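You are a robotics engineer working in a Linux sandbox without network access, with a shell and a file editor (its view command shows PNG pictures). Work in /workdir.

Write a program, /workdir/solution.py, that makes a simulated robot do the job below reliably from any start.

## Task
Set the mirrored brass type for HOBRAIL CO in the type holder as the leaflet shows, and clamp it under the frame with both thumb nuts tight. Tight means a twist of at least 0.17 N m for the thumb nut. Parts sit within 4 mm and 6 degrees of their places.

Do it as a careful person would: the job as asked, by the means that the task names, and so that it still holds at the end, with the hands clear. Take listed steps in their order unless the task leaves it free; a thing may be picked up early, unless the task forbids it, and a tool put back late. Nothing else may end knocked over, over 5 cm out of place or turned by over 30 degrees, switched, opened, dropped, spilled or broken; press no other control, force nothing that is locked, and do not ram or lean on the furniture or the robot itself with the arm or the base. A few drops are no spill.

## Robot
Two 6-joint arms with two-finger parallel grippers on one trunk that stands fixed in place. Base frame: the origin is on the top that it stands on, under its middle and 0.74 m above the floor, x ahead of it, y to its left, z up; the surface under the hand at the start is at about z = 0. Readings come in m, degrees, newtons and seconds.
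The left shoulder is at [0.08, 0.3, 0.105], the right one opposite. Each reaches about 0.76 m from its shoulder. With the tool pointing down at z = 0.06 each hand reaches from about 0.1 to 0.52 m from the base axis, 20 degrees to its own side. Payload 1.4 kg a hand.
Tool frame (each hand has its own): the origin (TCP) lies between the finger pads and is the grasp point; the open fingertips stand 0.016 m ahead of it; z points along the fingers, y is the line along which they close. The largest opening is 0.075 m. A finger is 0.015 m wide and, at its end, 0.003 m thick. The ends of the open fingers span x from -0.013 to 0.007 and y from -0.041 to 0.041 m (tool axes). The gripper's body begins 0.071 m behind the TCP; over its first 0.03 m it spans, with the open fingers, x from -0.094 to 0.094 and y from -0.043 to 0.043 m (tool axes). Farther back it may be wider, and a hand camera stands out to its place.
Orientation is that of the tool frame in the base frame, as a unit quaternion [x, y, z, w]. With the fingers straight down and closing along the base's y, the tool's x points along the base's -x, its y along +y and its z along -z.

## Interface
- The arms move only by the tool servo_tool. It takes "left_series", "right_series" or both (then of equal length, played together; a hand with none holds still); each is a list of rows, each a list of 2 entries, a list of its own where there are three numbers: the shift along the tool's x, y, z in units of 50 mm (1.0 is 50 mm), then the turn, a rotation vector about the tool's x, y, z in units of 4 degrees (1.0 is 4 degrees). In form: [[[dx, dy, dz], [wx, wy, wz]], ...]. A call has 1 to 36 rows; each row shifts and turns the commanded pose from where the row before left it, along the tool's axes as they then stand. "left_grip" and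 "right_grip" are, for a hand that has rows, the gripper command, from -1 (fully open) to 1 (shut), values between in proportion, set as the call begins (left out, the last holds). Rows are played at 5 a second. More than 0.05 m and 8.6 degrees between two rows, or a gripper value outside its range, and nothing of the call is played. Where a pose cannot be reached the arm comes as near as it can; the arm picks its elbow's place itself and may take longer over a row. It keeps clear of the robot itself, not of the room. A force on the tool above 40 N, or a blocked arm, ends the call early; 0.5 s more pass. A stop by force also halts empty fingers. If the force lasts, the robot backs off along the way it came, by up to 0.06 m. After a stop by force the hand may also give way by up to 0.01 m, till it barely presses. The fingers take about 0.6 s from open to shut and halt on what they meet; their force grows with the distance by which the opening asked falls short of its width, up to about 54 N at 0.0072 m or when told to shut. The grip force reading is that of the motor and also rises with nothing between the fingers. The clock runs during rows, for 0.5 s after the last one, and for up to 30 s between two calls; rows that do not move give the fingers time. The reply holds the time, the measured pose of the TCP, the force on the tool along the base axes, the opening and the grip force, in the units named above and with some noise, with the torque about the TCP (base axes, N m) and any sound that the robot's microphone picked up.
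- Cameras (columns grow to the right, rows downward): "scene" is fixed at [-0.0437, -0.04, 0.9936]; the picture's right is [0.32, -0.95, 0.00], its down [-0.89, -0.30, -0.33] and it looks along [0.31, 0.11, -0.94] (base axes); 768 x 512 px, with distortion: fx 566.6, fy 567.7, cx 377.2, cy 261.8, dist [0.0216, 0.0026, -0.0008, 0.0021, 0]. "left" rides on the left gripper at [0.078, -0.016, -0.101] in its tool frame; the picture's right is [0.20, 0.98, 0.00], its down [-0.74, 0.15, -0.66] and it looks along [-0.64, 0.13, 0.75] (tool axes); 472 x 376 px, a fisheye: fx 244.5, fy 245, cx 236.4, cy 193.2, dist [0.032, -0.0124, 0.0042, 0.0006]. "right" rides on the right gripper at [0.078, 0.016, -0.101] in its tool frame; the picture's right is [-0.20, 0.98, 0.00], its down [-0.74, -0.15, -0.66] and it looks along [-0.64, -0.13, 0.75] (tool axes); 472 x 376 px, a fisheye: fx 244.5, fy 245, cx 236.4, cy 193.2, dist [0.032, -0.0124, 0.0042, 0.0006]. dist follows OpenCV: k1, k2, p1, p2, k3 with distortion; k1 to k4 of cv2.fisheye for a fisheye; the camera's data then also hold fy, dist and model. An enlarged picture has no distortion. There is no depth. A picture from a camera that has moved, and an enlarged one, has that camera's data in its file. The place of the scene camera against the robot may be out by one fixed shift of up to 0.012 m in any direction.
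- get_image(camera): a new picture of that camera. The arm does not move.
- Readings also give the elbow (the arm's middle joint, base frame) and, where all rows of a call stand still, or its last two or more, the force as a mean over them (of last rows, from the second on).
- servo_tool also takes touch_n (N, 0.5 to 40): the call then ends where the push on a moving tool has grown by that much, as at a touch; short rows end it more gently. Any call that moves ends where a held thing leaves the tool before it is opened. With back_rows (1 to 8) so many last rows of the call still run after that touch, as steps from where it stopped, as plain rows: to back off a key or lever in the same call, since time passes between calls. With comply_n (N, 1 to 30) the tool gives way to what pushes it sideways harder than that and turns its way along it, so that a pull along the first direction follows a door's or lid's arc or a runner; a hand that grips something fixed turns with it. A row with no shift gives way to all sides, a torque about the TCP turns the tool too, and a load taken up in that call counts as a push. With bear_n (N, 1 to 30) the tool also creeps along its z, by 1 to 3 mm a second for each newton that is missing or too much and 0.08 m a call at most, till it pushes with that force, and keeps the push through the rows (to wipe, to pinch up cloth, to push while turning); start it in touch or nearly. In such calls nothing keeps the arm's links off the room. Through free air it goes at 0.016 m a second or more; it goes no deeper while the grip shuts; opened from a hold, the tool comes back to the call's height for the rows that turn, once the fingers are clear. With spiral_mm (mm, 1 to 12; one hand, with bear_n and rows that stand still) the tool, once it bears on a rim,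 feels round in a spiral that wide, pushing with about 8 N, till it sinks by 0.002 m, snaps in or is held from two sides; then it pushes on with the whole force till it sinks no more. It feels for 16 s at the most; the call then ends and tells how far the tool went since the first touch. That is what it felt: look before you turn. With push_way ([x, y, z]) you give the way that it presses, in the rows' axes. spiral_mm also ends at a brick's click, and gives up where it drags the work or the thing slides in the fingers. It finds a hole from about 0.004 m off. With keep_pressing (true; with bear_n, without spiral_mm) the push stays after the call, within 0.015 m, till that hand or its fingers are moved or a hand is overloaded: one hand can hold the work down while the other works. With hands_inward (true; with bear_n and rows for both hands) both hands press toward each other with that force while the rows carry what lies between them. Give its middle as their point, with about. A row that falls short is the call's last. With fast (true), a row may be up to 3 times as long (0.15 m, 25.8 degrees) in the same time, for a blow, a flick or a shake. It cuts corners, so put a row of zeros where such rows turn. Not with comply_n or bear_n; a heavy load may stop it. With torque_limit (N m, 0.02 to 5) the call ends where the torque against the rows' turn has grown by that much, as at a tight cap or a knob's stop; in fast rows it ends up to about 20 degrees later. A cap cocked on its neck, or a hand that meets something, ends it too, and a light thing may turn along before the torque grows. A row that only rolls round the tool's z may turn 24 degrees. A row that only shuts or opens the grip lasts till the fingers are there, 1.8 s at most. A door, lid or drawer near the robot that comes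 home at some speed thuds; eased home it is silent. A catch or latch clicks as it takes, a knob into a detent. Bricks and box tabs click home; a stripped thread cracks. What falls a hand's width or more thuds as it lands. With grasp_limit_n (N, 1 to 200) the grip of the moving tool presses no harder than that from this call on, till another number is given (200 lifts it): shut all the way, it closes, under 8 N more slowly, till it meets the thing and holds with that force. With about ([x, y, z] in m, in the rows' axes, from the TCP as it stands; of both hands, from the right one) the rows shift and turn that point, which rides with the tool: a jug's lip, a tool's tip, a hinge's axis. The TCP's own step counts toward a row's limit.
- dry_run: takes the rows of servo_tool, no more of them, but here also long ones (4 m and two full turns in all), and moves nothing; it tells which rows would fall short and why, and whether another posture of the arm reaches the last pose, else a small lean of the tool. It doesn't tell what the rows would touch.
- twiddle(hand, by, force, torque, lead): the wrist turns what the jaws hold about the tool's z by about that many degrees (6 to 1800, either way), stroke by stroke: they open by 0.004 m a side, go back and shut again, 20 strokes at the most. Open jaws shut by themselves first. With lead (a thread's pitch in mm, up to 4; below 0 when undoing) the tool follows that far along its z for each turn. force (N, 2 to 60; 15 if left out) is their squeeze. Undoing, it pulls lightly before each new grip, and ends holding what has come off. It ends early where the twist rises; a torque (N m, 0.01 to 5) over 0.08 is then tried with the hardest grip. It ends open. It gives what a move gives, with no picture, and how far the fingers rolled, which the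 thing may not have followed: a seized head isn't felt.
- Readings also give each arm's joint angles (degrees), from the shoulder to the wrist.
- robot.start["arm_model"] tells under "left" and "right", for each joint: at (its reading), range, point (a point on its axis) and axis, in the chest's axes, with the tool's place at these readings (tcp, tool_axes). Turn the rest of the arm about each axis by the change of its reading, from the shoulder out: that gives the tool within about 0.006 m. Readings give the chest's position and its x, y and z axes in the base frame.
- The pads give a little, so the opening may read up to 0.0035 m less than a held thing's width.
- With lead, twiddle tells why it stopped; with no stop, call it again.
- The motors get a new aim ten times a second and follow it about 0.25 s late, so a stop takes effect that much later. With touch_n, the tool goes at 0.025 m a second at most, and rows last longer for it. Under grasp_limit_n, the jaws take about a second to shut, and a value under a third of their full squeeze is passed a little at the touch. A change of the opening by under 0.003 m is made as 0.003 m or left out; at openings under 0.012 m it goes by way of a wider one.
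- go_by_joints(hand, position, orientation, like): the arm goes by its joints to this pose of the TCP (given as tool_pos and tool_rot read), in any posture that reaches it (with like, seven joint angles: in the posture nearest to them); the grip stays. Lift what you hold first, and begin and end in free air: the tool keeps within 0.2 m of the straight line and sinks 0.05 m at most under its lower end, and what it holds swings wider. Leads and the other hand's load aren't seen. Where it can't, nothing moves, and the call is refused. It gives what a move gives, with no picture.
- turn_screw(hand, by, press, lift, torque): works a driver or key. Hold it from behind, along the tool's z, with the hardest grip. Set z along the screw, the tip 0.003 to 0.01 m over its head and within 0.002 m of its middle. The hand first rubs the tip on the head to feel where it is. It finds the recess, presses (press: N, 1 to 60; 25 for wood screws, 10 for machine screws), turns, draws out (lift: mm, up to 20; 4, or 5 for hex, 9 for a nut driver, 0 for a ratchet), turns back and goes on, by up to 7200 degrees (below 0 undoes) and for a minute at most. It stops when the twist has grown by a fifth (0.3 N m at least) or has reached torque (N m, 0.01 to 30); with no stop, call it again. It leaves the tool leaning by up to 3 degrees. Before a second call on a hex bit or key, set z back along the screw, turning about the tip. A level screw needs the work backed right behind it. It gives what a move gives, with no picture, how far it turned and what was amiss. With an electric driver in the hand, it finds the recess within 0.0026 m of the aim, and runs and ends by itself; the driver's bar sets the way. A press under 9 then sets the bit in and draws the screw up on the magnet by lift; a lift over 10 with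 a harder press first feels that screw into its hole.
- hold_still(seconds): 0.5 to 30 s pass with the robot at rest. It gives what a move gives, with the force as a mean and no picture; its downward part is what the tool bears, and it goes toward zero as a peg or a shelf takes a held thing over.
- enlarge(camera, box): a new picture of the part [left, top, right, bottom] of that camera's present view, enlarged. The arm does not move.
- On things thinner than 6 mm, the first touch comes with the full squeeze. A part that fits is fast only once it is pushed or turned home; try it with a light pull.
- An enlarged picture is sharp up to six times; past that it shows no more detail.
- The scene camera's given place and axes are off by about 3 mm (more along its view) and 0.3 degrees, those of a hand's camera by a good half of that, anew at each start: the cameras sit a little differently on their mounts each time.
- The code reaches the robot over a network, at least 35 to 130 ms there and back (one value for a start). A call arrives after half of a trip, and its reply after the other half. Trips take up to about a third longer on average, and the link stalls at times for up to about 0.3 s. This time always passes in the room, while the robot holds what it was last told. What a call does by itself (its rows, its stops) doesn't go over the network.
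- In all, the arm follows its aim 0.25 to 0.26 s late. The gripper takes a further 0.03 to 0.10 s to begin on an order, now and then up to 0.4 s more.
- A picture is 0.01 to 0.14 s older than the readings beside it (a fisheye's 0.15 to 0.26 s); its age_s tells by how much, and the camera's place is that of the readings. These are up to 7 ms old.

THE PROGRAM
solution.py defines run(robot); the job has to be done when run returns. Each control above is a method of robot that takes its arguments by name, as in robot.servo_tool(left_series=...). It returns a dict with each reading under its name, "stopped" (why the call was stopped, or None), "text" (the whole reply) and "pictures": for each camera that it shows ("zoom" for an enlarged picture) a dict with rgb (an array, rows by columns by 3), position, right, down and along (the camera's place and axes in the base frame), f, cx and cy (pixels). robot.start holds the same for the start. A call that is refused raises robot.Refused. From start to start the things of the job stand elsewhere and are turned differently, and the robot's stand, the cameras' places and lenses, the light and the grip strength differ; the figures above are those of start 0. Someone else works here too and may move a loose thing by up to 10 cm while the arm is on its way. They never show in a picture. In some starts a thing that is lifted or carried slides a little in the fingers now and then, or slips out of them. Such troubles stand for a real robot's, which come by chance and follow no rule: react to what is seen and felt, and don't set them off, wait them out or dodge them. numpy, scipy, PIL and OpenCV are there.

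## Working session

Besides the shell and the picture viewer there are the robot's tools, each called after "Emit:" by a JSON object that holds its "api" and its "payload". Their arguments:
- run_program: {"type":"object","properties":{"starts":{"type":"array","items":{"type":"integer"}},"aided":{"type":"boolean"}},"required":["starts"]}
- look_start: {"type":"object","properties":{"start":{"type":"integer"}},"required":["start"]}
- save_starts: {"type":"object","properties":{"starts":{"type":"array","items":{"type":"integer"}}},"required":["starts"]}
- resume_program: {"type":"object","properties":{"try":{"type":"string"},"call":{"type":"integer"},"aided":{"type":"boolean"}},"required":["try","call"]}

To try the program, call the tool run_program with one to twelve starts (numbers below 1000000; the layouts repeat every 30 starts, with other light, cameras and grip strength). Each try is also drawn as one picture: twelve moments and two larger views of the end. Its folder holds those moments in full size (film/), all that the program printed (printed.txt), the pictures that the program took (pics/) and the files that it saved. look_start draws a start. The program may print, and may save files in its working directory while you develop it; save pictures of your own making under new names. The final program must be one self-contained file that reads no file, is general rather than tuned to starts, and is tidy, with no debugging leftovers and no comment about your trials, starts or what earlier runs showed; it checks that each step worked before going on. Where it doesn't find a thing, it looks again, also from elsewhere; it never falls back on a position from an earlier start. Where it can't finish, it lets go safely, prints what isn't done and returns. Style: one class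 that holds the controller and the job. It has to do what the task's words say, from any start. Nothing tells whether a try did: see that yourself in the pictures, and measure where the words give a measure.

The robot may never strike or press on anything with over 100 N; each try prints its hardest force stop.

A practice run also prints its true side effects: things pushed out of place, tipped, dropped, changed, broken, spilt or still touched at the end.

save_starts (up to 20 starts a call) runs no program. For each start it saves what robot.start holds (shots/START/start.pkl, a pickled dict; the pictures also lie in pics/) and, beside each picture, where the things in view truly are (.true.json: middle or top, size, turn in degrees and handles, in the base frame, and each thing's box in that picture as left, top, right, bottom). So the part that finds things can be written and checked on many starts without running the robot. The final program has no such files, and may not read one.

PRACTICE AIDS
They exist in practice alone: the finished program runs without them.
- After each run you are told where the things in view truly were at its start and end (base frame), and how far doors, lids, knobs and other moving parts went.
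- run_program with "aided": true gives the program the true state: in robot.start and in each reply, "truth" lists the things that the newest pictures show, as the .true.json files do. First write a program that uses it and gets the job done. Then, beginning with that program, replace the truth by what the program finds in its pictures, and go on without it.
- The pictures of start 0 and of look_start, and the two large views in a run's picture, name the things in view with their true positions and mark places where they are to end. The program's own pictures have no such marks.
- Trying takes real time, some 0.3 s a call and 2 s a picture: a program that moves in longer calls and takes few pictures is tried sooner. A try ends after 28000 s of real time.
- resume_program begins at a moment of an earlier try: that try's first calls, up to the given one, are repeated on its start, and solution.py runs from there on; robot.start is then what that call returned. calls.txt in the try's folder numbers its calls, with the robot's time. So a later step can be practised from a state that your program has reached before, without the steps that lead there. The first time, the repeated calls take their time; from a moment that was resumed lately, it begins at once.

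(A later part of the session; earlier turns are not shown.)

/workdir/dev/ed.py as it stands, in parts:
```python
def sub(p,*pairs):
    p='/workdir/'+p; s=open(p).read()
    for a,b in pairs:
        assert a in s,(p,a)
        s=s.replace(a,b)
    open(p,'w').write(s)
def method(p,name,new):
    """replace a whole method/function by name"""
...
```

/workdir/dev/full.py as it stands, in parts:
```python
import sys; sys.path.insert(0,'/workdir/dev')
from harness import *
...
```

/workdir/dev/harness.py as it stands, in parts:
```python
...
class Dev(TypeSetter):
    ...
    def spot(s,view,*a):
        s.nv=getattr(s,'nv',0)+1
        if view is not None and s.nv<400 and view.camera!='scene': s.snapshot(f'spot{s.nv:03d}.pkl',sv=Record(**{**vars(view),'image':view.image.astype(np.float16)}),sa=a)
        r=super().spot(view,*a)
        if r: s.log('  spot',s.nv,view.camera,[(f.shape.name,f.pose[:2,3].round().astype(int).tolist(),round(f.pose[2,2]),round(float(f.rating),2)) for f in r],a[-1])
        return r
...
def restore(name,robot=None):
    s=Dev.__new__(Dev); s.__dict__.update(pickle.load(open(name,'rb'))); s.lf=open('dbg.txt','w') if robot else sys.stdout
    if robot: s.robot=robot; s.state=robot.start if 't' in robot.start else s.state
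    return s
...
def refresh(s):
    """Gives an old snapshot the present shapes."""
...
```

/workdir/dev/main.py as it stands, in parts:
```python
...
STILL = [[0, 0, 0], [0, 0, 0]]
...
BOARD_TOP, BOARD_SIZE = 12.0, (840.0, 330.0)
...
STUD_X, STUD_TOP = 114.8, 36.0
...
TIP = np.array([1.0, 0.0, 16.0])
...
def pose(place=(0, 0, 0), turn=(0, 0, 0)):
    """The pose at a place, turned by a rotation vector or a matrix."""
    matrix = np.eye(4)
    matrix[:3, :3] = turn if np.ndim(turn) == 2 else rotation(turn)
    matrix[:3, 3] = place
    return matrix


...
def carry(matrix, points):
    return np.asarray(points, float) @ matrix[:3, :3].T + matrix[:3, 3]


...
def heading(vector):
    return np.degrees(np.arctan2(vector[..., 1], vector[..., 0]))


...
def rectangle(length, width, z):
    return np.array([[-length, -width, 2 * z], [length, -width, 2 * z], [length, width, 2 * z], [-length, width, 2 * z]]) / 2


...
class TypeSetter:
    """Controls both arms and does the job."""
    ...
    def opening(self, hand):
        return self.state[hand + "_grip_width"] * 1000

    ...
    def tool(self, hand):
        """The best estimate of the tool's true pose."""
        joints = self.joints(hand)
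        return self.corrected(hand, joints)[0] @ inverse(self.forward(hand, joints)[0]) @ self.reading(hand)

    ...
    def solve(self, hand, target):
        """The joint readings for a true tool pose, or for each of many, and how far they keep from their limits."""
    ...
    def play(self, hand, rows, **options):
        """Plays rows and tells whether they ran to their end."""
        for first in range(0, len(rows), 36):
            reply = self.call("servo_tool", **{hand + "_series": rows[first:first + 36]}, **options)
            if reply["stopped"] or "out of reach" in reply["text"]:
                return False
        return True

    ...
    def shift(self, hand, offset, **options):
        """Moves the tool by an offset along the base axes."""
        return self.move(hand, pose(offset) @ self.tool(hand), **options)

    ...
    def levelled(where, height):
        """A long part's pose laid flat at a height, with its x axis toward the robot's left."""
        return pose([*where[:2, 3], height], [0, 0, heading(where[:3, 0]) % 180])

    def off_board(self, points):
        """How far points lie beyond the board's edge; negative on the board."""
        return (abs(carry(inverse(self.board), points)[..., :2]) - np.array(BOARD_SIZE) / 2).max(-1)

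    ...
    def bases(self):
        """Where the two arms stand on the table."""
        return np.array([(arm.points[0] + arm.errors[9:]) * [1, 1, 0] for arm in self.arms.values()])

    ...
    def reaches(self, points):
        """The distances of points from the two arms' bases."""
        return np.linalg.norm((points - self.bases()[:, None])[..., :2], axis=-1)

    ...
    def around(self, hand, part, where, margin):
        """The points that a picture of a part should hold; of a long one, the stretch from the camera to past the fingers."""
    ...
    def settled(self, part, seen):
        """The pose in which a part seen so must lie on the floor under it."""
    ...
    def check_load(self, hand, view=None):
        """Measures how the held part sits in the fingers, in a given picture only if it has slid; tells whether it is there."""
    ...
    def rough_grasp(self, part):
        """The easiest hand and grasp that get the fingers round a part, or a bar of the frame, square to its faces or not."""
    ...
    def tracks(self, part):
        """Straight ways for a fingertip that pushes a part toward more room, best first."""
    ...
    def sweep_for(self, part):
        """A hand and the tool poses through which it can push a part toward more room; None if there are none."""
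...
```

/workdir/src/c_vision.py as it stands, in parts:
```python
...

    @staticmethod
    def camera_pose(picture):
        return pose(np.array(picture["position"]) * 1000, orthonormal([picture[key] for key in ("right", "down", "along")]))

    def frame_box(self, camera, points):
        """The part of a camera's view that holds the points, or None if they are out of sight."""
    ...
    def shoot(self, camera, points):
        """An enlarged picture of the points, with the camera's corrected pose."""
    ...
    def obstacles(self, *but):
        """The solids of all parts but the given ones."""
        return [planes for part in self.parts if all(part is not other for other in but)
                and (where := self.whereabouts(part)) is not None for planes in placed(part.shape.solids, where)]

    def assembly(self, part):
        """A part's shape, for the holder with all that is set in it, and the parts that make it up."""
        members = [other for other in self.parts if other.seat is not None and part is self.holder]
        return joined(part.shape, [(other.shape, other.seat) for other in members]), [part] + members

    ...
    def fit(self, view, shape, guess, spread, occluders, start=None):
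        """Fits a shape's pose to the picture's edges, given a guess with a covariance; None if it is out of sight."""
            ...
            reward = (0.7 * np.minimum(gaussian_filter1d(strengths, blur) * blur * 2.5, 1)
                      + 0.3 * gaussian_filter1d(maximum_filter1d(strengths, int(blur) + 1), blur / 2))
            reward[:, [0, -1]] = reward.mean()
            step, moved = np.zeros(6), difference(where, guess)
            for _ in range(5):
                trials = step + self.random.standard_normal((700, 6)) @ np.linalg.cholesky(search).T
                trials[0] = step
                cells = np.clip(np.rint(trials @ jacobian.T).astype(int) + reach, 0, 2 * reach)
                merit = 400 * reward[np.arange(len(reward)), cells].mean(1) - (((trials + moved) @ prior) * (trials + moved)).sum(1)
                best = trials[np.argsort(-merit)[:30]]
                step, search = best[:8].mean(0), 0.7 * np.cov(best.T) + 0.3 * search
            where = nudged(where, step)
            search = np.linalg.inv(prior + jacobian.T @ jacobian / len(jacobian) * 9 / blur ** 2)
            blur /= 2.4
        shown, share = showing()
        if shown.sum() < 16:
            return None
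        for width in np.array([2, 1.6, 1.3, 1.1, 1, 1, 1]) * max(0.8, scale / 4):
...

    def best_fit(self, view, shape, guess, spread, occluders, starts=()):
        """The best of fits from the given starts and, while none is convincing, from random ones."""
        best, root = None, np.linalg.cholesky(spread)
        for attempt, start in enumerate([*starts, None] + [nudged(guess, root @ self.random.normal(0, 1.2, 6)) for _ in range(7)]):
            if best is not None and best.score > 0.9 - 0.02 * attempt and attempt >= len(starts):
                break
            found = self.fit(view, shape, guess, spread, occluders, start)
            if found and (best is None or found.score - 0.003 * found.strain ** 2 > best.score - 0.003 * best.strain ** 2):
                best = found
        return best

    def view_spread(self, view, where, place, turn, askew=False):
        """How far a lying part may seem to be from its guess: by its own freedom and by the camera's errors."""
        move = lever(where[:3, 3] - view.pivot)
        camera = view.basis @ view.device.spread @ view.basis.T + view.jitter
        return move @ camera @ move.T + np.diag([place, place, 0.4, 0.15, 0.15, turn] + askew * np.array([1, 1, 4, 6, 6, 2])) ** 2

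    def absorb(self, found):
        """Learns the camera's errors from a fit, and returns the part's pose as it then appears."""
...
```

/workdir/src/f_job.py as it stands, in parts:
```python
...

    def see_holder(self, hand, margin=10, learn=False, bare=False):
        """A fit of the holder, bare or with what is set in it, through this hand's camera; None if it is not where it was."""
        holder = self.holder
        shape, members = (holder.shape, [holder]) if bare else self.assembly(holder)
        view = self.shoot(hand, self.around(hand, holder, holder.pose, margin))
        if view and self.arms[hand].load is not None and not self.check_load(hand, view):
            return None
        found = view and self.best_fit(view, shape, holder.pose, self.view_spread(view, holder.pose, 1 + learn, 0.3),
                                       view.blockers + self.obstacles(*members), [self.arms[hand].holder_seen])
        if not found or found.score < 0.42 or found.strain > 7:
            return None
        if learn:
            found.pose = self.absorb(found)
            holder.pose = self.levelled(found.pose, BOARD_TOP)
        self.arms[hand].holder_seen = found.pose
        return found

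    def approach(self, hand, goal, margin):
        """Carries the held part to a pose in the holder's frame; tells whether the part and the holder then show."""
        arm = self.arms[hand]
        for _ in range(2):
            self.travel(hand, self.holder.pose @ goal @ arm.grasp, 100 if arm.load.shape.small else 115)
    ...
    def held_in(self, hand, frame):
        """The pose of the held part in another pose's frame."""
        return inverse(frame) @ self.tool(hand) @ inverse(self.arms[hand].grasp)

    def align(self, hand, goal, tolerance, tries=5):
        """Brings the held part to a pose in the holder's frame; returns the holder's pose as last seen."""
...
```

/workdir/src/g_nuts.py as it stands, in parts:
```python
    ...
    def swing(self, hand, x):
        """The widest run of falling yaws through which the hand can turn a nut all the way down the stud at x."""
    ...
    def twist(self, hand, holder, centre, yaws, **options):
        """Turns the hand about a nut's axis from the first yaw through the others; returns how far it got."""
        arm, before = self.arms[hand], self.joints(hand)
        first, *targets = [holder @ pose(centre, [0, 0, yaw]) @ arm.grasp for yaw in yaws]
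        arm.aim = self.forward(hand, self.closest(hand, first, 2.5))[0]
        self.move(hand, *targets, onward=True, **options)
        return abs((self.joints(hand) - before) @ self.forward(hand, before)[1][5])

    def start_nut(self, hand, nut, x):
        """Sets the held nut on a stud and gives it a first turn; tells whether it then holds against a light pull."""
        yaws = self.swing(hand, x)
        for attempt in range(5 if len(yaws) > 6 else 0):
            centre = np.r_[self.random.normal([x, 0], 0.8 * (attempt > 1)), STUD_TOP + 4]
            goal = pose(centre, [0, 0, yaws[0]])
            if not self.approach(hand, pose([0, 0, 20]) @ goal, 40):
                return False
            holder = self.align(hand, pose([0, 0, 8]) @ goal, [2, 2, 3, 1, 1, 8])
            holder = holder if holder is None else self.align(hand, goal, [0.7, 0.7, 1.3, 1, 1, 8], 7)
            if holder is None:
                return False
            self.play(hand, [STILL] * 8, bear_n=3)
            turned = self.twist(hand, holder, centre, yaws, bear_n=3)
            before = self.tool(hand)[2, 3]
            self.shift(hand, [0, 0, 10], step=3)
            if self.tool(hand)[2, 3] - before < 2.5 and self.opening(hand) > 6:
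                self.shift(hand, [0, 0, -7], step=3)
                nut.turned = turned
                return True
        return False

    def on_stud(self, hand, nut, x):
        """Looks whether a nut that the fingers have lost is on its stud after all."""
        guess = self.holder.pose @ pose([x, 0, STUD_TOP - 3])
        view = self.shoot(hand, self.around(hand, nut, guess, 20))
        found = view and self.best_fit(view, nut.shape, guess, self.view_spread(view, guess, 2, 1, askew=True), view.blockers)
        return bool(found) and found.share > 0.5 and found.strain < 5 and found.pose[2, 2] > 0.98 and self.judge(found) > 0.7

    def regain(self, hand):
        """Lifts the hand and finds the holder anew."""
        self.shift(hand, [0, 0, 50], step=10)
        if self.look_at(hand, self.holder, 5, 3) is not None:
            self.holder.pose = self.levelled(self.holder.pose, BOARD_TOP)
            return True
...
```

```bash
cd /workdir; cp -r src dev/src_bak9; cat > /tmp/e1.py <<'EOF'
import sys; sys.path.insert(0,'/workdir/dev')
from ed import *
method('src/f_job.py','see_holder','''    def see_holder(self, hand, margin=10, learn=False, bare=False):
        """A fit of the holder, bare or with what is set in it, through this hand's camera; None if it is not where it was."""
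        holder = self.holder
        shape, members = (holder.shape, [holder]) if bare else self.assembly(holder)
        view = self.shoot(hand, self.around(hand, holder, holder.pose, margin))
        if view is None or self.arms[hand].load is not None and not self.check_load(hand, view):
            return None
        setting = view, shape, holder.pose, self.view_spread(view, holder.pose, 1 + learn, 0.3), view.blockers + self.obstacles(*members)
        found = self.best_fit(*setting, [self.arms[hand].holder_seen])
        if found and found.score < (0.7 if learn else 0.56):
            # The holder looks much the same all along, so a poor fit may be a letter out.
            found = max([found] + [self.fit(*setting, found.pose @ pose([slide, 0, 0])) or found
                                   for slide in (-23, -17, -11, -5, 5, 11, 17, 23)], key=self.merit)
        if not found or found.score < 0.42 or found.strain > 7:
            return None
        if learn:
            found.pose = self.absorb(found)
            holder.pose = self.levelled(found.pose, BOARD_TOP)
        self.arms[hand].holder_seen = found.pose
        return found
''')
sub('src/c_vision.py',('''            if found and (best is None or found.score - 0.003 * found.strain ** 2 > best.score - 0.003 * best.strain ** 2):''',
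'''            if found and (best is None or self.merit(found) > self.merit(best)):'''),
('''    def best_fit(self''','''    @staticmethod
    def merit(found):
        return found.score - 0.003 * found.strain ** 2

    def best_fit(self'''),
('''                merit = 400 *''','''                worth = 400 *'''),('np.argsort(-merit)','np.argsort(-worth)'))
method('src/g_nuts.py','start_nut','''    def start_nut(self, hand, nut, x):
        """Sets the held nut on a stud and gives it a first turn; tells whether it then holds against a light pull."""
        arm, yaws, misread = self.arms[hand], self.swing(hand, x), 1.5
        for attempt in range(7 if len(yaws) > 6 else 0):
            sight = carry(pose([0, 0, -7], [0, 0, yaws[0]]) @ arm.grasp, arm.mount[:3, 3])
            centre = np.r_[self.random.normal([x, 0], 0.8 * (attempt > 2)), STUD_TOP + 3] + sight / sight[2] * misread
            goal = pose(centre, [0, 0, yaws[0]])
            if not self.approach(hand, pose([0, 0, 20]) @ goal, 40):
                return False
            holder = self.align(hand, pose([0, 0, 8]) @ goal, [2, 2, 3, 1, 1, 8])
            if holder is None or self.align(hand, goal, [0.7, 0.7, 2.2, 1, 1, 8], 6) is None:
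                return False
            self.play(hand, [STILL] * 8, bear_n=3)
            found = self.see_holder(hand)
            if not found or arm.grasp[2, 2] > -0.97:
                return False
            # The height at which the nut seems to stand on the stud shows how far the fits are out along the line of sight.
            assumed, misread = misread, np.clip(self.held_in(hand, found.pose)[2, 3] - STUD_TOP, -1, 8)
            if abs(misread - assumed) < 3 or attempt % 2:
                turned = self.twist(hand, holder, centre, yaws, bear_n=3)
                if self.caught(hand):
                    nut.turned = turned
                    return True
        return False

    def caught(self, hand):
        """Tells whether the held nut keeps the hand from rising."""
        before = self.tool(hand)[2, 3]
        for pull, give in ((10, 2.5), (4, 4.5)):
            if not self.shift(hand, [0, 0, pull], step=3) or self.tool(hand)[2, 3] - before > give or self.opening(hand) < 6:
                return False
        self.shift(hand, [0, 0, -11], step=3)
        return True
''')
EOF
python3 /tmp/e1.py; dev/build.sh; grep -n "RAKE\|REACH\|PLAN _\|GIVEUP\|SET \|spot.*'_'" runs/074_start142/dbg.txt | cut -c1-200 | sed -n 1,50p
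```

```text
62:[99 t=204]   spot 42 scene [('_', [448, 222], 1, 0.97)] flat
63:[99 t=204]   spot 44 scene [('_', [172, 303], 0, 1.22)] flat
64:[99 t=204]   spot 47 scene [('_', [173, 304], 0, 1.22)] flat
66:[102 t=218]   spot 52 left [('_', [172, 304], 0, 1.22)] flat
104:[144 t=274] SET H right True
144:[188 t=330] SET O left True
188:[244 t=416] SET B left False
210:[264 t=438] SET B left True
245:[301 t=487] SET R left True
274:[332 t=525] SET A left True
304:[363 t=561] SET I left True
347:[413 t=621] SET L right True
350:[415 t=623] PLAN _ [172. 304.   6.] None 101.7s
351:[415 t=623] RAKE drawn out False
352:[415 t=623] RAKE _ [172. 304.   6.]
354:[425 t=686] RAKE done True
357:[428 t=690]   spot 55 left [('_', [141, 352], 0, 1.18)] upright
359:[428 t=690] PLAN _ [141. 352.   6.] None 100.7s
360:[428 t=690] RAKE drawn out False
361:[428 t=690] RAKE _ [141. 352.   6.]
362:[430 t=728] REACH  as far as the arm can: row 21 (row 21: the arm would meet the robot's body; short by 0.011 m and 4.0 degrees)
363:[431 t=730] REACH ed as far as the arm can: row 7 (row 7: the arm would meet the robot's body; short by 0.011 m and 7.0 degrees)
365:[439 t=758] RAKE done True
368:[441 t=761] REACH ed as far as the arm can: row 2 (row 2: the arm would meet the robot's body; short by 0.012 m and 6.0 degrees)
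369:[463 t=778]   spot 88 scene [('_', [116, 298], 0, 1.01)] flat
370:[463 t=778]   spot 91 scene [('_', [116, 298], 0, 0.94)] flat
373:[469 t=803]   spot 99 left [('_', [135, 308], -1, 1.19)] askew
375:[469 t=803] PLAN _ [135. 308.  24.] None 95.5s
384:[480 t=845] GIVEUP left _ w 36.3
385:[482 t=848] RAKE drawn out True
388:[504 t=864]   spot 134 scene [('_', [132, 314], 0, 1.19)] flat
392:[513 t=903]   spot 145 left [('_', [266, 169], -1, 1.21)] askew
394:[513 t=903] PLAN _ [266. 169.  59.] ('left', 1, array([0.61, 0.  , 0.79]), (array([ 213., -100.,   18.]), array([-1.,  0.,  0.]))) 70.0s
403:[532 t=950] GIVEUP left _ w 0.0
406:[556 t=964]   spot 177 scene [('_', [116, 297], 0, 1.0)] flat
407:[556 t=964]   spot 180 scene [('_', [132, 314], 0, 1.2)] flat
414:[574 t=1035]   spot 200 left [('_', [366, 117], -1, 1.24), ('_', [399, 109], -1, 1.25)] askew
416:[574 t=1035] PLAN _ [399. 109.  40.] None 49.3s
423:[585 t=1078] GIVEUP left nut w 22.6
428:[592 t=1088] PLAN _ [399. 109.  40.] None 54.6s
438:[615 t=1141] GIVEUP left _ w 14.1
442:[622 t=1152] RAKE drawn out True
445:[644 t=1163]   spot 236 scene [('_', [116, 297], 0, 1.0)] flat
448:[650 t=1194]   spot 247 left [('_', [363, 431], -1, 1.2), ('_', [292, 377], -1, 1.21), ('_', [333, 369], -1, 1.28)] askew
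450:[650 t=1194] PLAN _ [333. 369.  37.] None 44.4s
458:[663 t=1239] GIVEUP left O w 18.1
470:[683 t=1267] GIVEUP left nut w 22.9
482:[703 t=1295] GIVEUP left nut w 22.9
487:[711 t=1315] PLAN _ [333. 369.  37.] None 47.3s
492:[721 t=1361] GIVEUP left _ w 35.9
```

```bash
cd /workdir; cat src/d_find.py; cat dev/t_rk.py
```

```text
    def calibrate_arm(self, hand):
        """Learns an arm's errors from varied views of the holder and the frame, afresh if later views don't bear them out."""
        arm, marks = self.arms[hand], [part for part in (self.frame, self.holder) if part.seat is None and part.pose is not None]
        options = [(target, self.solve(hand, target)[0]) for part in marks for end in (-80, 0, 80)
                   for target in self.vantages(hand, carry(part.pose, [end, 0, 0]), (110, 130), 15)]
        visited, good, bad = [self.joints(hand)], 0, 0
        self.grip(hand, 30)
        while options and good < 8 and len(visited) < 25:
            if good == 0:
                arm.errors, arm.spread = np.zeros(12), np.diag(ARM_ERRORS ** 2)
            novelty = [min(np.linalg.norm((joints - other) * [2, 2, 2, 2, 2, 1]) for other in visited) for _, joints in options]
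            target, joints = options.pop(np.argsort(novelty)[-1 if good else min(4 * len(visited) - 4, len(options) // 2)])
            visited.append(joints)
            self.travel(hand, target, 110)
            for part in marks:
                view = self.shoot(hand, carry(part.pose, part.shape.corners * [1.1, 1.8, 1]))
                found = view and self.locate(view, part, part.pose, 1.5, 0.3)
                if found and found.share > 0.45 and found.score > (0.68 if good else 0.77) and found.strain < 6:
                    self.absorb(found)
                    good += 1
                elif found and found.share > 0.45 and good:
                    bad += 1
            if bad > good + 1:
                good, bad = 0, 0
        return good >= 4

    def calibrate(self):
        """Calibrates both hands' cameras and both arms; tells whether all of that worked."""
        results = []
        for hand in HANDS:
            self.make_way(hand)
            results += [self.calibrate_mount(hand), self.calibrate_arm(hand)]
        self.walls = self.surroundings()
        return all(results)

    def vantages(self, hand, point, heights, margin=6):
        """Tool poses from which the hand's camera has a clear view of a point."""
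        for yaw, lean, height in itertools.product(range(-180, 180, 30), (0, 20), heights):
            target = pointing_down([0, 0, height], yaw, lean)
            eye = carry(target, self.arms[hand].mount[:3, 3])
            ahead = (eye[2] - point[2]) * np.tan(np.radians(lean * 0.6 + 12))
            target[:2, 3] = point[:2] - eye[:2] - rotation([0, 0, yaw])[:2, 0] * ahead
            if self.feasible(hand, target, 40, margin):
                yield target

    def nearest(self, hand, targets):
        """One of the tool poses that take the least turning of the joints; None if there is none."""
        return min(targets, default=None,
                   key=lambda target: np.linalg.norm(self.solve(hand, target)[0] - self.joints(hand)) + 30 * self.random.random())

    # ---- The bench ----

    def parking(self, hand, bearing=60, radius=320):
        """A high tool pose at a bearing outward from the arm's base."""
        arm = self.arms[hand]
        place = arm.points[0] * [1, 1, 0] + rotation([0, 0, bearing * arm.side]) @ [radius, 0, 160]
        return pointing_down(place, bearing * arm.side, 22)

    def park(self, hand, target=None):
        target = self.parking(hand) if target is None else target
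        if np.linalg.norm(difference(target, self.tool(hand))[:3]) > 30:
            self.travel(hand, target, 140)

    def make_way(self, hand):
        """Takes the other hand aside."""
        other = HANDS[1 - HANDS.index(hand)]
        place, side = self.tool(other)[:3, 3], self.arms[other].side
        if place[1] * side < 450 or place[2] < 130 or self.state[other + "_elbow"][1] * side < 0.285:
            self.park(other)

    def unveil(self, points):
        """Takes both arms to where they hide the fewest of the points from the scene camera; tells which then show."""
        eye, shown = self.camera_pose(self.scene.lens)[:3, 3], np.ones(len(points), bool)
        for hand in sorted(HANDS, key=lambda hand: abs(self.tool(hand)[1, 3])):
            stands = [*itertools.product((60, 85, 110, 40, 20, -20), (220, 320)), (60, 420), (85, 420)]
            options = [self.parking(hand, bearing, radius) for bearing, radius in stands]
            veils = [hidden(points, eye, self.limbs(hand, self.solve(hand, target)[0])) for target in options]
            best = int(np.argmin([veil.sum() for veil in veils]))
            self.park(hand, options[best])
            shown &= ~veils[best]
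        return shown

    def find_board(self):
        """Finds the board in scene pictures that between them show all of the bench."""
        shape, middle, views, layers = board_shape(), np.array([300.0, 0, BOARD_TOP]), [], 0
        unseen = np.array(list(itertools.product(range(130, 520, 30), range(-450, 550, 30), [BOARD_TOP])))
        while len(views) < 3 and len(unseen) > 8:
            unseen = unseen[~self.unveil(unseen)]
            views.append(self.shoot("scene", box_corners((60, -520, 0), (560, 620, 0))))
            maps = self.edge_maps(views[-1], middle, 750, 4)
            maps.layers = layers = np.maximum(layers, maps.layers * ~hidden(maps.points, maps.eye, views[-1].blockers))
        start = self.sweep(maps, shape, pose(middle), np.arange(70, 110, 0.7), 250)[0][1]
        fits = [self.fit(view, shape, start, self.view_spread(view, start, 6, 1), view.blockers) for view in views]
        best = max((found for found in fits if found and found.score > 0.3), key=lambda found: found.score * found.share, default=None)
        if best is not None:
            self.board = self.levelled(best.pose, BOARD_TOP)
        return best is not None

    def find_long(self, part):
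        """Finds the holder or the frame through the scene camera, with the arms at one place after another."""
        grid = carry(self.board, list(itertools.product(range(-270, 271, 30), range(-120, 211, 30), [10])))
        guesses = [(pose(self.board[:3, 3] + [0, 0, raised]), 300) for raised in ((0,) if part is self.holder else (FRAME_REST, 0))]
        part.askew, wanted = part.trace is not None, grid
        if part.askew:
            guesses += [(pose(part.trace + [0, 0, raised], [roll, 0, 0]), 130)
                        for raised, roll in ((33, 0), (12, 25), (12, -25), (33, 25), (33, -25), (18, 47), (18, -47))]
        for attempt, share in enumerate((0.75, 0.55, 0.55, 0.45, 0.3)):
            self.unveil(wanted)
            view = self.shoot("scene", grid)
            fits = [found for guess, radius in guesses for found in self.long_fits(view, part, guess, radius)]
            finds = [self.confirm(part, rough) for rough in sorted(fits, key=lambda found: -found.score - 0.2 * found.share)[:4]]
            best = max((found for found in finds if found), key=lambda found: found.score + 0.2 * found.share, default=None)
            if best is not None and best.share > share:
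                part.raised = best.guess[2, 3] - BOARD_TOP
                part.pose = self.settled(part, best.pose) if part.askew else self.levelled(self.absorb(best), best.guess[2, 3])
                return True
            wanted = grid[self.random.random(len(grid)) < 0.03] if best is None or attempt == 1 else carry(best.pose, part.shape.points)
        return False

    def confirm(self, part, rough):
        """A close fit of a long part where a rough one has it; None if that doesn't bear it out."""
        guess = rough.pose if part.askew else self.levelled(rough.pose, rough.guess[2, 3])
        view = self.shoot("scene", carry(guess, part.shape.corners * [1.1, 1.5, 1]))
        found = view and self.locate(view, part, guess, 4, 0.5)
        return found if found and found.score > max(0.55, 0.7 - 0.2 * found.share) and (part.askew or self.tells_apart(part, found)) else None

    def long_fits(self, view, part, guess, radius):
        """Rough fits of a long part at the likeliest places in a picture, within a radius of a guess."""
        (shape, members), starts = self.assembly(part), []
        maps = self.edge_maps(view, guess[:3, 3] + [0, 0, shape.plane], radius + 160, 2.5)
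        self.blank(maps, carry(self.board, box_corners((-600, -600, 0), (600, -BOARD_SIZE[1] / 2, 0))), 0)
        for _, start in self.sweep(maps, shape, guess, np.arange(0, 180, 1.5), radius, 3):
            if len(starts) < radius // 100 and all(np.linalg.norm(start[:3, 3] - other[:3, 3]) > 35 for other in starts):
                starts.append(start)
        occluders = view.blockers + self.obstacles(*members) * part.askew
        fits = [self.fit(view, shape, start, self.view_spread(view, start, 5, 1.5, part.askew), occluders) for start in starts]
        return [found for found in fits if found is not None]

    def tells_apart(self, part, found):
        """Whether a fit shows this long part and not its look-alike: the frame is the one with the bare board inside."""
        other = self.frame if part is self.holder else self.holder
        if other.pose is not None and other.seat is None and np.linalg.norm(other.pose[:2, 3] - found.pose[:2, 3]) < 40:
            return False
        view = found.view
        rival = self.fit(view, other.shape, found.pose, self.view_spread(view, found.pose, 5, 0.5) + np.diag([0, 0, 30, 0, 0, 0]),
                         view.blockers, pose([0, 0, part.shape.plane - other.shape.plane]) @ found.pose)
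        return other.seat is not None or rival is None or rival.score < found.score

    @staticmethod
    def levelled(where, height):
        """A long part's pose laid flat at a height, with its x axis toward the robot's left."""
        return pose([*where[:2, 3], height], [0, 0, heading(where[:3, 0]) % 180])

    def off_board(self, points):
        """How far points lie beyond the board's edge; negative on the board."""
        return (abs(carry(inverse(self.board), points)[..., :2]) - np.array(BOARD_SIZE) / 2).max(-1)

    def floors(self, point):
        """The heights that the surface at a point may have: the board's, the table's or, at the edge, either."""
        outside = self.off_board(point)
        return [BOARD_TOP] * int(outside < 12) + [0.0] * int(outside > -6)

    def bases(self):
        """Where the two arms stand on the table."""
        return np.array([(arm.points[0] + arm.errors[9:]) * [1, 1, 0] for arm in self.arms.values()])

    def surroundings(self):
        """The leaflet, the room well beyond the board's ends, the frame's rests and the robot's posts and base plates, as solids."""
        edge = -BOARD_SIZE[1] / 2 - 6
        leaflet = [(x, y, z) for x in (-600, 600) for y, z in ((edge, -20), (edge - 130, 300), (edge - 400, 300), (edge - 400, -20))]
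        beyond = box_corners((BOARD_SIZE[0] / 2 + 215, -600, -20), (1200, 600, 600))
        posts = [np.vstack([circle(0, 42, z, 8) for z in (-20, 150)]) + base for base in [*self.bases(), np.zeros(3)]]
        plates = [box_corners((-36, -100, -20), (36, 100, 12)) + base for base in self.bases()]
        room = [carry(self.board, corners) for corners in (leaflet, beyond, beyond * [-1, 1, 1])]
        return [solid(corners) for corners in room + self.rests + posts + plates]

    def feasible(self, hand, target, opening, margin):
        """Whether the arm reaches a pose and keeps a margin to the surroundings there."""
        if self.solve(hand, target)[1] < 5:
            return False
        return clearance(carry(target, hand_points(opening)), self.walls).min() > margin

    # ---- Loose parts ----

    def judge(self, found):
        """Rates a fit from 0 to about 1, by its edges, its colour and its letter."""
        shape, view = found.shape, found.view
        merit = found.score + 0.08 * (shape.name == "nut")
        middle = shape.corners.mean(0)
        points = carry(found.pose, middle + (shape.points[found.shown] - middle) * 0.7)
        colours = self.sample(view, self.project(view, points)[0][None])[0]
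        golden = (colours[:, 0] - colours[:, 2] > 0.3).mean()
        if shape.glyph is not None and found.pose[2, 2] > 0.8:
            merit = 0.6 * merit + 0.45 * self.glyph_match(view, shape, found.pose, view.blockers)
        # Steel may mirror the wooden table, so a golden tint counts only a little against it.
        return merit - (max(0, 0.6 - golden) if shape.brass else 0.15 * golden)

    def explained(self, found):
        """The share of the picture's edges on and around a fitted part that its model accounts for."""
        shape, view, cell = found.shape, found.view, 3
        middle = carry(found.pose, shape.corners).mean(0)
        centre, scale = self.project(view, middle)[0], view.focal / np.linalg.norm(middle - view.pose[:3, 3]) / cell
        patch = self.sample(view, np.dstack(np.meshgrid(*[np.arange(-75, 76)] * 2)) * scale + centre)
        slopes = [cv2.Sobel(cv2.GaussianBlur(patch, (0, 0), 0.8), cv2.CV_32F, i, 1 - i) for i in (0, 1)]
        power = np.sqrt(sum((slope ** 2).mean(2) for slope in slopes)).clip(0.12, 0.5) - 0.12

        def cells(points):
            return np.int32((self.project(view, carry(found.pose, points))[0] - centre) / scale + 75.5)

        area, lines = np.zeros((2, 151, 151), np.uint8)
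        cv2.fillConvexPoly(area, cv2.convexHull(cells(shape.corners * 1.25 - shape.corners.mean(0) * 0.25)), 1)
        ends = [cells((shape.points + shape.runs * side)[found.shown]) for side in (-0.5, 0.5)]
        cv2.polylines(lines, np.stack(ends, 1), False, 1, 5)
        return (power * lines).sum() / ((power * (area | lines)).sum() + 1e-6)

    def standout(self, found):
        """How much a fitted part differs in colour from what lies around it, on nearly all its sides."""
        view = found.view
        hull = cv2.convexHull(np.float32(self.project(view, carry(found.pose, found.shape.corners))[0]))[:, 0]
        rim = np.vstack([np.linspace(a, b, int(np.linalg.norm(b - a) / 2) + 1, endpoint=False) for a, b in outline(hull)])
        *inner, outer = self.sample(view, rim.mean(0) + np.multiply.outer([0.5, 0.75, 1.35], rim - rim.mean(0)))
        return np.quantile(abs(inner - outer).max((0, 2)), 0.15)

    def identify(self, view, maps, centres, kinds, askew):
        """The part, out of (shape, way of lying) kinds, that best explains the edges near one of the centres."""
        trials = []
        for centre, (shape, rest) in itertools.product(centres, kinds):
            upright = rest[2, 2] > 0.99
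            yaws = np.arange(0, (shape.period or 1) if upright else 360, 12 if askew else 7.5)
            for rank, (score, start) in enumerate(self.sweep(maps, shape, pose(centre) @ rest, yaws, 11)[:3]):
                if upright and shape.glyph is not None:
                    score = 0.8 * score + 0.15 * self.glyph_match(view, shape, start, [])
                trials.append((score - 0.04 * rank * (not upright), shape, start))
        trials.sort(key=lambda trial: -trial[0])
        fixed, fits = self.obstacles(*self.loose()), []
        for score, shape, start in trials[:24 if askew else 8]:
            found = score > 0.2 and self.fit(view, shape, start, self.view_spread(view, start, 1.2, 4, askew), view.blockers + fixed)
            if found and found.share > 0.6 and clearance(carry(found.pose, shape.corners).mean(0)[None], fixed)[0] > 1:
                found.merit = self.judge(found)
                found.rating = found.merit + 0.5 * self.explained(found)
                if not shape.brass:
                    # The corner of any grey thing has the edges of a spacer, but it doesn't stand alone.
                    found.rating += 0.8 * min(0.25, self.standout(found)) - 0.12
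                fits.append(found)
        return max(fits, key=lambda found: found.rating + 0.06 * (found.pose[2, 2] > 0.8), default=None)

    def convincing(self, found, askew):
        """Whether a fit shows a real part. It takes more askew, off the board or where a hand met nothing; less after a vain search."""
        middle, eye = carry(found.pose, found.shape.corners).mean(0), found.view.pose[:3, 3]
        set_twins = self.obstacles(*[part for part in self.parts if part.seat is None or part.shape is not found.shape])
        if clearance(middle[None], self.walls)[0] < 6 or hidden(middle[None] * 1.4 - eye * 0.4, eye, set_twins)[0]:
            return False
        doubt = 0.1 * sum(np.linalg.norm((middle - place)[:2]) < 15 for place in self.phantoms) - 0.06 * min(2, self.vain_searches)
        if found.view.camera == "scene":
            return found.merit > 0.56 + doubt
        return found.rating > (1.19 if askew else 1.03 if self.off_board(middle) < -5 else 1.11) + doubt

    def footings(self, eye, point, askew):
        """Where a part seen toward a point would be: its place on the floor, or its middle on whatever the sight meets."""
        ray = (point - eye) / (point[2] - eye[2])
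        if askew:
            middles = eye + np.outer(np.arange(70, 8, -1) - eye[2], ray)
            room = np.minimum(clearance(middles, self.obstacles(*self.loose())), middles[:, 2] - BOARD_TOP * (self.off_board(middles) < 0))
            return [middles[np.argmax(room < 9.5)]]
        middles = [(eye + ray * (floor + 15 - eye[2]), floor) for floor in (BOARD_TOP, 0.0)]
        return [np.r_[middle[:2], floor] for middle, floor in middles if floor in self.floors(middle)]

    def spot(self, view, centre, radius, manner):
        """The small parts, not yet known, that a picture shows lying in a manner within a square around centre."""
        kinds, askew = self.kinds(manner), manner == "askew"
        if view is None or not kinds:
            return []
        maps = self.edge_maps(view, np.r_[centre[:2], BOARD_TOP + 22], radius + 45, 1.0)
        fixtures = [carry(where, part.shape.corners) for part in (self.holder, self.frame) if (where := self.whereabouts(part)) is not None]
        for corners in view.hulls[:3] + ([] if askew else fixtures):
            self.blank(maps, corners, 2.5)
        for corners in self.rests:
            self.blank(maps, corners, 3.5 if askew else 9)
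        sums = np.array([cv2.blur(layer, (24, 24)) for layer in maps.layers])
        busy = np.minimum(sums[:4], sums[4:]).max(0)
        ground, (rows, columns) = maps.points, np.indices(busy.shape)
        busy[busy < maximum_filter(busy, 9)] = 0
        busy[(abs(ground - centre)[..., :2] > radius).any(-1) | (carry(inverse(self.board), ground)[..., 1] < -BOARD_SIZE[1] / 2)] = 0

        def strike(shape, where, reach):
            column, row = self.cast(maps, carry(where, shape.corners).mean(0))
            busy[np.hypot(rows - row, columns - column) < reach] = 0

        for part in self.loose():
            if part.pose is not None:
                strike(part.shape, part.pose, 20)
        finds = []
        for _ in range(14):
            peak = np.unravel_index(busy.argmax(), busy.shape)
            if busy[peak] < 0.035:
                break
            centres = [place for place in self.footings(maps.eye, ground[peak], askew)
                       if not hidden(place[None] + [0, 0, 15], maps.eye, view.blockers)[0]]
            found = self.identify(view, maps, centres, kinds, askew)
            if found and not askew and found.shape.name == "_" and found.rating > 0.9:
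                # The blank spacer looks much alike however it lies, so each way gets a fit of its own.
                ways = [self.identify(view, maps, centres, [(found.shape, rest)], False) for rest in found.shape.rests[:3]]
                found = max(filter(None, [found] + ways), key=lambda way: way.rating)
            busy[np.hypot(rows - peak[0], columns - peak[1]) < 15] = 0
            if found and self.convincing(found, askew):
                finds.append(found)
                strike(found.shape, found.pose, 24)
        return finds

    def loose(self):
        return [part for part in self.blocks + self.nuts if part.seat is None]

    def tiles(self, size, margin):
        """The middles of squares that cover the board, and the table around it by a margin."""
        low, high = np.array(BOARD_SIZE) / -2 - [margin, 0], np.array(BOARD_SIZE) / 2 + margin
        ranges = [np.linspace(a + size / 2, b - size / 2, int(np.ceil((b - a) / size))) for a, b in zip(low, high)]
        return carry(self.board, list(itertools.product(*ranges, [0])))

    def kinds(self, manner):
        """The (shape, way of lying) pairs to look for: all loose parts upright, missing ones flat, lost ones askew."""
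        parts = [part for part in self.loose() if manner == "upright" or part.pose is None and (manner == "flat" or part.trace is not None)]
        ways = {"upright": lambda shape: shape.rests[:1], "askew": tumbles,
                "flat": lambda shape: shape.rests[:len(shape.rests) - 2 * (shape.period == 180)]}[manner]
        return [(shape, way) for shape in {part.shape.name: part.shape for part in parts}.values() for way in ways(shape)]

    def clues(self):
        """Yields places worth a close look, each with whether a part may lie askew there."""
        unseen, tried = self.tiles(30, 110), []
        traces = [part.trace for part in self.loose() if part.pose is None and part.trace is not None]
        perches = [carry(part.pose, [x, 0, 0]) for part in (self.frame, self.holder) for x in (-90, 0, 90)
                   if traces and part.seat is None and part.pose is not None]
        perches.sort(key=lambda place: np.linalg.norm(place - traces[0]))

        def fresh(views, manner):
            finds = [found for view in views for found in self.spot(*view, manner)]
            places = [(found.merit < 0.68, carry(found.pose, found.shape.corners).mean(0)) for found in finds]
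            for _, place in sorted(places, key=lambda entry: (entry[0], entry[1][1])):
                known = [carry(part.pose, part.shape.corners).mean(0) for part in self.loose() if part.pose is not None]
                if all(np.linalg.norm((place - other)[:2]) > 22 for other in known + tried):
                    tried.append(place)
                    yield place, False

        yield from [(trace, False) for trace in traces]
        for attempt in range(3):
            shown = self.unveil(unseen + [0, 0, 12])
            views = [(self.shoot("scene", centre + box_corners((-115, -115, 0), (115, 115, 20))), centre, 108)
                     for centre in self.tiles(200, 110) if (abs(unseen[shown] - centre).max(1) < 100).any()]
            yield from fresh(views, "upright")
            if sum(part.pose is None for part in self.loose()) < 3:
                yield from fresh(views, "flat")
            if attempt == 0:
                yield from [(place, True) for place in traces + perches]
            unseen = unseen[~shown]
            if not len(unseen):
                break
        yield from [(place, True) for place in perches + sorted(self.tiles(130, 110), key=lambda centre: centre[1])]

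    @staticmethod
    def nearer_first(point):
        return HANDS if point[1] > 0 else HANDS[::-1]

    def inspect(self, centre, askew):
        """Takes a look at a place, from as close by as a hand can, and notes the parts that show there."""
        centre = np.r_[centre[:2], BOARD_TOP]
        inward = rotation([0, 0, heading(self.board[:3, 3] - centre)])[:, 0]
        for short, hand in itertools.product((0, 40, 80), self.nearer_first(centre)):
            target = self.nearest(hand, self.vantages(hand, centre + inward * short, (120,), 12))
            if target is not None and self.arms[hand].load is None:
                self.make_way(hand)
                self.grip(hand, 75)
                self.travel(hand, target, 120)
                return self.take_stock(hand, centre, 75, askew)

    def take_stock(self, hand, centre, radius, askew=False):
        """Gives the places of the new parts that this hand's camera shows around centre to parts of their kinds."""
        view = self.shoot(hand, centre + box_corners((-radius - 10, -radius - 10, 0), (radius + 10, radius + 10, 25)))
        for manner in ("upright", "flat", "askew")[:2 + askew]:
            for found in sorted(self.spot(view, centre, radius, manner), key=lambda found: -found.rating):
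                twins = sorted((part for part in self.loose() if part.shape is found.shape), key=lambda part: part.pose is not None)
                if twins[0].pose is None or (len(twins) == 1 and manner == "upright" and found.merit > 0.85):
                    twins[0].askew = manner == "askew"
                    twins[0].pose = self.settled(twins[0], found.pose)

    @staticmethod
    def lose(part, place=None):
        """Forgets a part's pose, but not the place to look for it first."""
        place = carry(part.pose, part.shape.corners).mean(0) if place is None else place
        part.pose, part.trace = None, np.r_[place[:2], BOARD_TOP]

    def search(self, *parts):
        """Looks for small parts until all are known; tells whether they are."""
        for place, askew in self.clues():
            self.inspect(place, askew)
            if all(part.pose is not None for part in parts):
                return True
        self.vain_searches += 1
        return False

import sys; sys.path.insert(0,'/workdir/dev')
from harness import *
for f in ('071_start52/spot155','071_start22/spot096'):
    s=refresh(restore(f'runs/{f}.pkl')); v=s.sv; v.image=v.image.astype(np.float32); v.device=s.arms[v.camera]
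    fo=TypeSetter.spot(s,v,*s.sa)[0]; p=s.blocks[7]; p.pose=s.settled(p,fo.pose)
    m=carry(p.pose,p.shape.corners).mean(0); print(f,m,s.reaches(m[None]).ravel(), p.pose[:3,:3].round(2).tolist())
    t=time.time(); r=s.rough_grasp(p); print(' rough',r and (r[0],r[1].width,carry(p.pose@r[1].pose,TIP),(p.pose@r[1].pose)[:3,:3].T),time.time()-t)
    tr=s.tracks(p); print(' tracks',[(round(heading(k[-1]-k[0])),round(np.linalg.norm(k[-1]-k[1]))) for k in tr])
    t=time.time(); w=s.sweep_for(p); print(' sweep',w and (w[0],carry(w[1][0],TIP),carry(w[1][-1],TIP),w[1][0][:3,2]),time.time()-t)
```

```bash
cd /workdir; cat > dev/t_rk.py <<'EOF'
import sys; sys.path.insert(0,'/workdir/dev')
from harness import *
for f in sys.argv[1:]:
    s=refresh(restore(f'runs/{f}.pkl')); v=s.sv; v.image=v.image.astype(np.float32); v.device=s.arms[v.camera]
    fo=TypeSetter.spot(s,v,*s.sa)[0]; p=s.blocks[7]; p.pose=s.settled(p,fo.pose)
    m=carry(p.pose,p.shape.corners).mean(0); print(f,m,s.reaches(m[None]).ravel(), p.pose[:3,:3].round(2).tolist(),'edge',s.off_board(m),'bases',s.bases()[0])
    print(' board corners',carry(s.board,rectangle(*BOARD_SIZE,0))[:,:2].round().tolist())
    print(' true',[(t['name'],t['centre'],t['yaw'],t['tilt']) for t in s.truth if 'spacer' in t['name']])
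    t=time.time(); r=s.rough_grasp(p); print(' rough',r and (r[0],r[1].width,carry(p.pose@r[1].pose,TIP),(p.pose@r[1].pose)[:3,:3].T),time.time()-t)
    tr=s.tracks(p); print(' tracks',[(round(heading(k[-1]-k[0])),round(np.linalg.norm(k[-1]-k[1]))) for k in tr])
    t=time.time(); w=s.sweep_for(p); print(' sweep',w and (w[0],carry(w[1][0],TIP),carry(w[1][-1],TIP),w[1][0][:3,:3].T.round(2).tolist()),time.time()-t)
    if w: print([ (s.solve(w[0],q)[0].round().tolist(),round(float(s.solve(w[0],q)[1]))) for q in w[1][[0,1,-1]]])
EOF
ls runs/074_start112/spot* | head -20; grep -n "RAKE\|REACH\|PLAN _\|SET L\|spot.*'_'" runs/074_start112/dbg.txt | cut -c1-150 | sed -n 1,22p;  python3 dev/t_rk.py 074_start142/spot052 074_start142/spot055
```

```text
runs/074_start112/spot019.pkl
runs/074_start112/spot020.pkl
runs/074_start112/spot021.pkl
runs/074_start112/spot022.pkl
runs/074_start112/spot023.pkl
runs/074_start112/spot024.pkl
runs/074_start112/spot025.pkl
runs/074_start112/spot026.pkl
runs/074_start112/spot027.pkl
runs/074_start112/spot028.pkl
runs/074_start112/spot029.pkl
runs/074_start112/spot030.pkl
runs/074_start112/spot031.pkl
runs/074_start112/spot032.pkl
runs/074_start112/spot033.pkl
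runs/074_start112/spot034.pkl
runs/074_start112/spot035.pkl
runs/074_start112/spot036.pkl
runs/074_start112/spot037.pkl
runs/074_start112/spot038.pkl
44:[75 t=124]   spot 12 scene [('_', [174, 302], 0, 1.28)] upright
47:[75 t=124]   spot 15 scene [('A', [254, 340], 1, 1.38), ('_', [174, 301], 0, 1.29)] upright
60:[95 t=195]   spot 29 left [('_', [175, 305], 0, 1.14)] upright
361:[572 t=1222]   spot 234 left [('_', [174, 302], 0, 1.24)] upright
382:[653 t=1413]   spot 303 scene [('_', [512, 86], 1, 0.65)] upright
403:[694 t=1534] RAKE drawn out True
497:[812 t=1729] SET L right True
500:[814 t=1730] PLAN _ [174. 302.   6.] None 33.5s
501:[814 t=1730] RAKE drawn out False
502:[814 t=1730] RAKE _ [174. 302.   6.]
504:[824 t=1795] RAKE done True
507:[827 t=1800]   spot 348 left [('_', [143, 350], 0, 1.16)] flat
509:[827 t=1800] PLAN _ [143. 350.   6.] None 39.8s
510:[827 t=1800] RAKE drawn out False
511:[827 t=1800] RAKE _ [143. 350.   6.]
512:[829 t=1837] REACH  as far as the arm can: row 21 (row 21: the arm would meet the robot's body; short by 0.012 m and 4.0 degrees)
513:[830 t=1839] REACH ed as far as the arm can: row 7 (row 7: the arm would meet the robot's body; short by 0.012 m and 7.0 degrees)
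514:[833 t=1854] REACH  as far as the arm can: row 24 (row 24: the arm would meet the robot's body; short by 0.004 m and 2.0 degrees)
516:[838 t=1866] RAKE done True
519:[840 t=1869] REACH ed as far as the arm can: row 1 (row 1: the arm would meet the robot's body; short by 0.005 m and 2.0 degrees)
520:[842 t=1872]   spot 349 left [('_', [139, 285], 1, 1.22)] upright
522:[842 t=1872] PLAN _ [139. 285.   0.] None 35.3s
074_start142/spot052 [160.93 304.44   6.5 ] [ 90.72 606.58] [[-0.0, -0.03, -1.0], [0.0, -1.0, 0.03], [-1.0, 0.0, 0.0]] edge 23.801354027428317 bases [ 70.23 302.31   0.  ]
 board corners [[512.0, -332.0], [515.0, 508.0], [185.0, 509.0], [182.0, -331.0]]
 true [('spacer block', [0.154, 0.301, 0.007], -21.0, 90)]
 rough None 2.0175774097442627
 tracks [(90, 100), (-90, 100), (-105, 40), (90, 70), (-90, 70), (-105, 100), (-105, 70), (105, 70), (105, 40), (105, 100), (-90, 40), (90, 40), (-120, 40), (120, 40)]
 sweep ('left', array([160.93, 279.44,   8.  ]), array([160.93, 404.44,   8.  ]), [[-0.83, -0.55, -0.0], [-0.45, 0.67, 0.59], [-0.32, 0.49, -0.81]]) 0.9409792423248291
[([25.0, 5.0, 136.0, 70.0, 106.0, 60.0], 12), ([10.0, 5.0, 137.0, 70.0, 106.0, 60.0], 9), ([-37.0, 13.0, 127.0, 71.0, 108.0, 56.0], 17)]Traceback (most recent call last):
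  File "/workdir/dev/t_rk.py", line 5, in <module>
    fo=TypeSetter.spot(s,v,*s.sa)[0]; p=s.blocks[7]; p.pose=s.settled(p,fo.pose)
       ~~~~~~~~~~~~~~~~~~~~~~~~~~^^^
IndexError: list index out of range
```

Emit:
{"api": "look_start", "payload": {"start": 142}}

```text
t: 0.0
left_tool_pos: [0.3969, 0.2966, 0.1097]
left_tool_rot: [0.0, 1.0, -0.003, -0.012]
left_force: [0.7, -0.3, -0.4]
left_wrist_torque: [0.01, -0.01, 0.03]
left_grip_width: 0.0751
left_finger_force: 0.1
left_joint angles: [0.4, 25.7, 0.0, 76.6, 79.0, 89.7, 0.4]
left_elbow: [0.195, 0.299, 0.3431]
right_tool_pos: [0.3971, -0.2967, 0.1181]
right_tool_rot: [0.002, 1.0, 0.002, -0.018]
right_force: [0.0, 0.9, 0.3]
right_wrist_torque: [0.04, 0.04, -0.01]
right_grip_width: 0.0751
right_finger_force: 0.0
right_joint angles: [0.4, 26.6, 0.0, 73.6, 81.9, 89.8, 0.6]
right_elbow: [0.1978, -0.2989, 0.3411]
chest position: [0.0, 0.0, 0.1052]
chest axes: [[1.0, 0.0, 0.0], [0.0, 1.0, 0.0], [0.0, 0.0, 1.0]]
pictures: runs/075_start142/pics/000_scene.png, runs/075_start142/pics/000_right.png, runs/075_start142/pics/000_left.png
```

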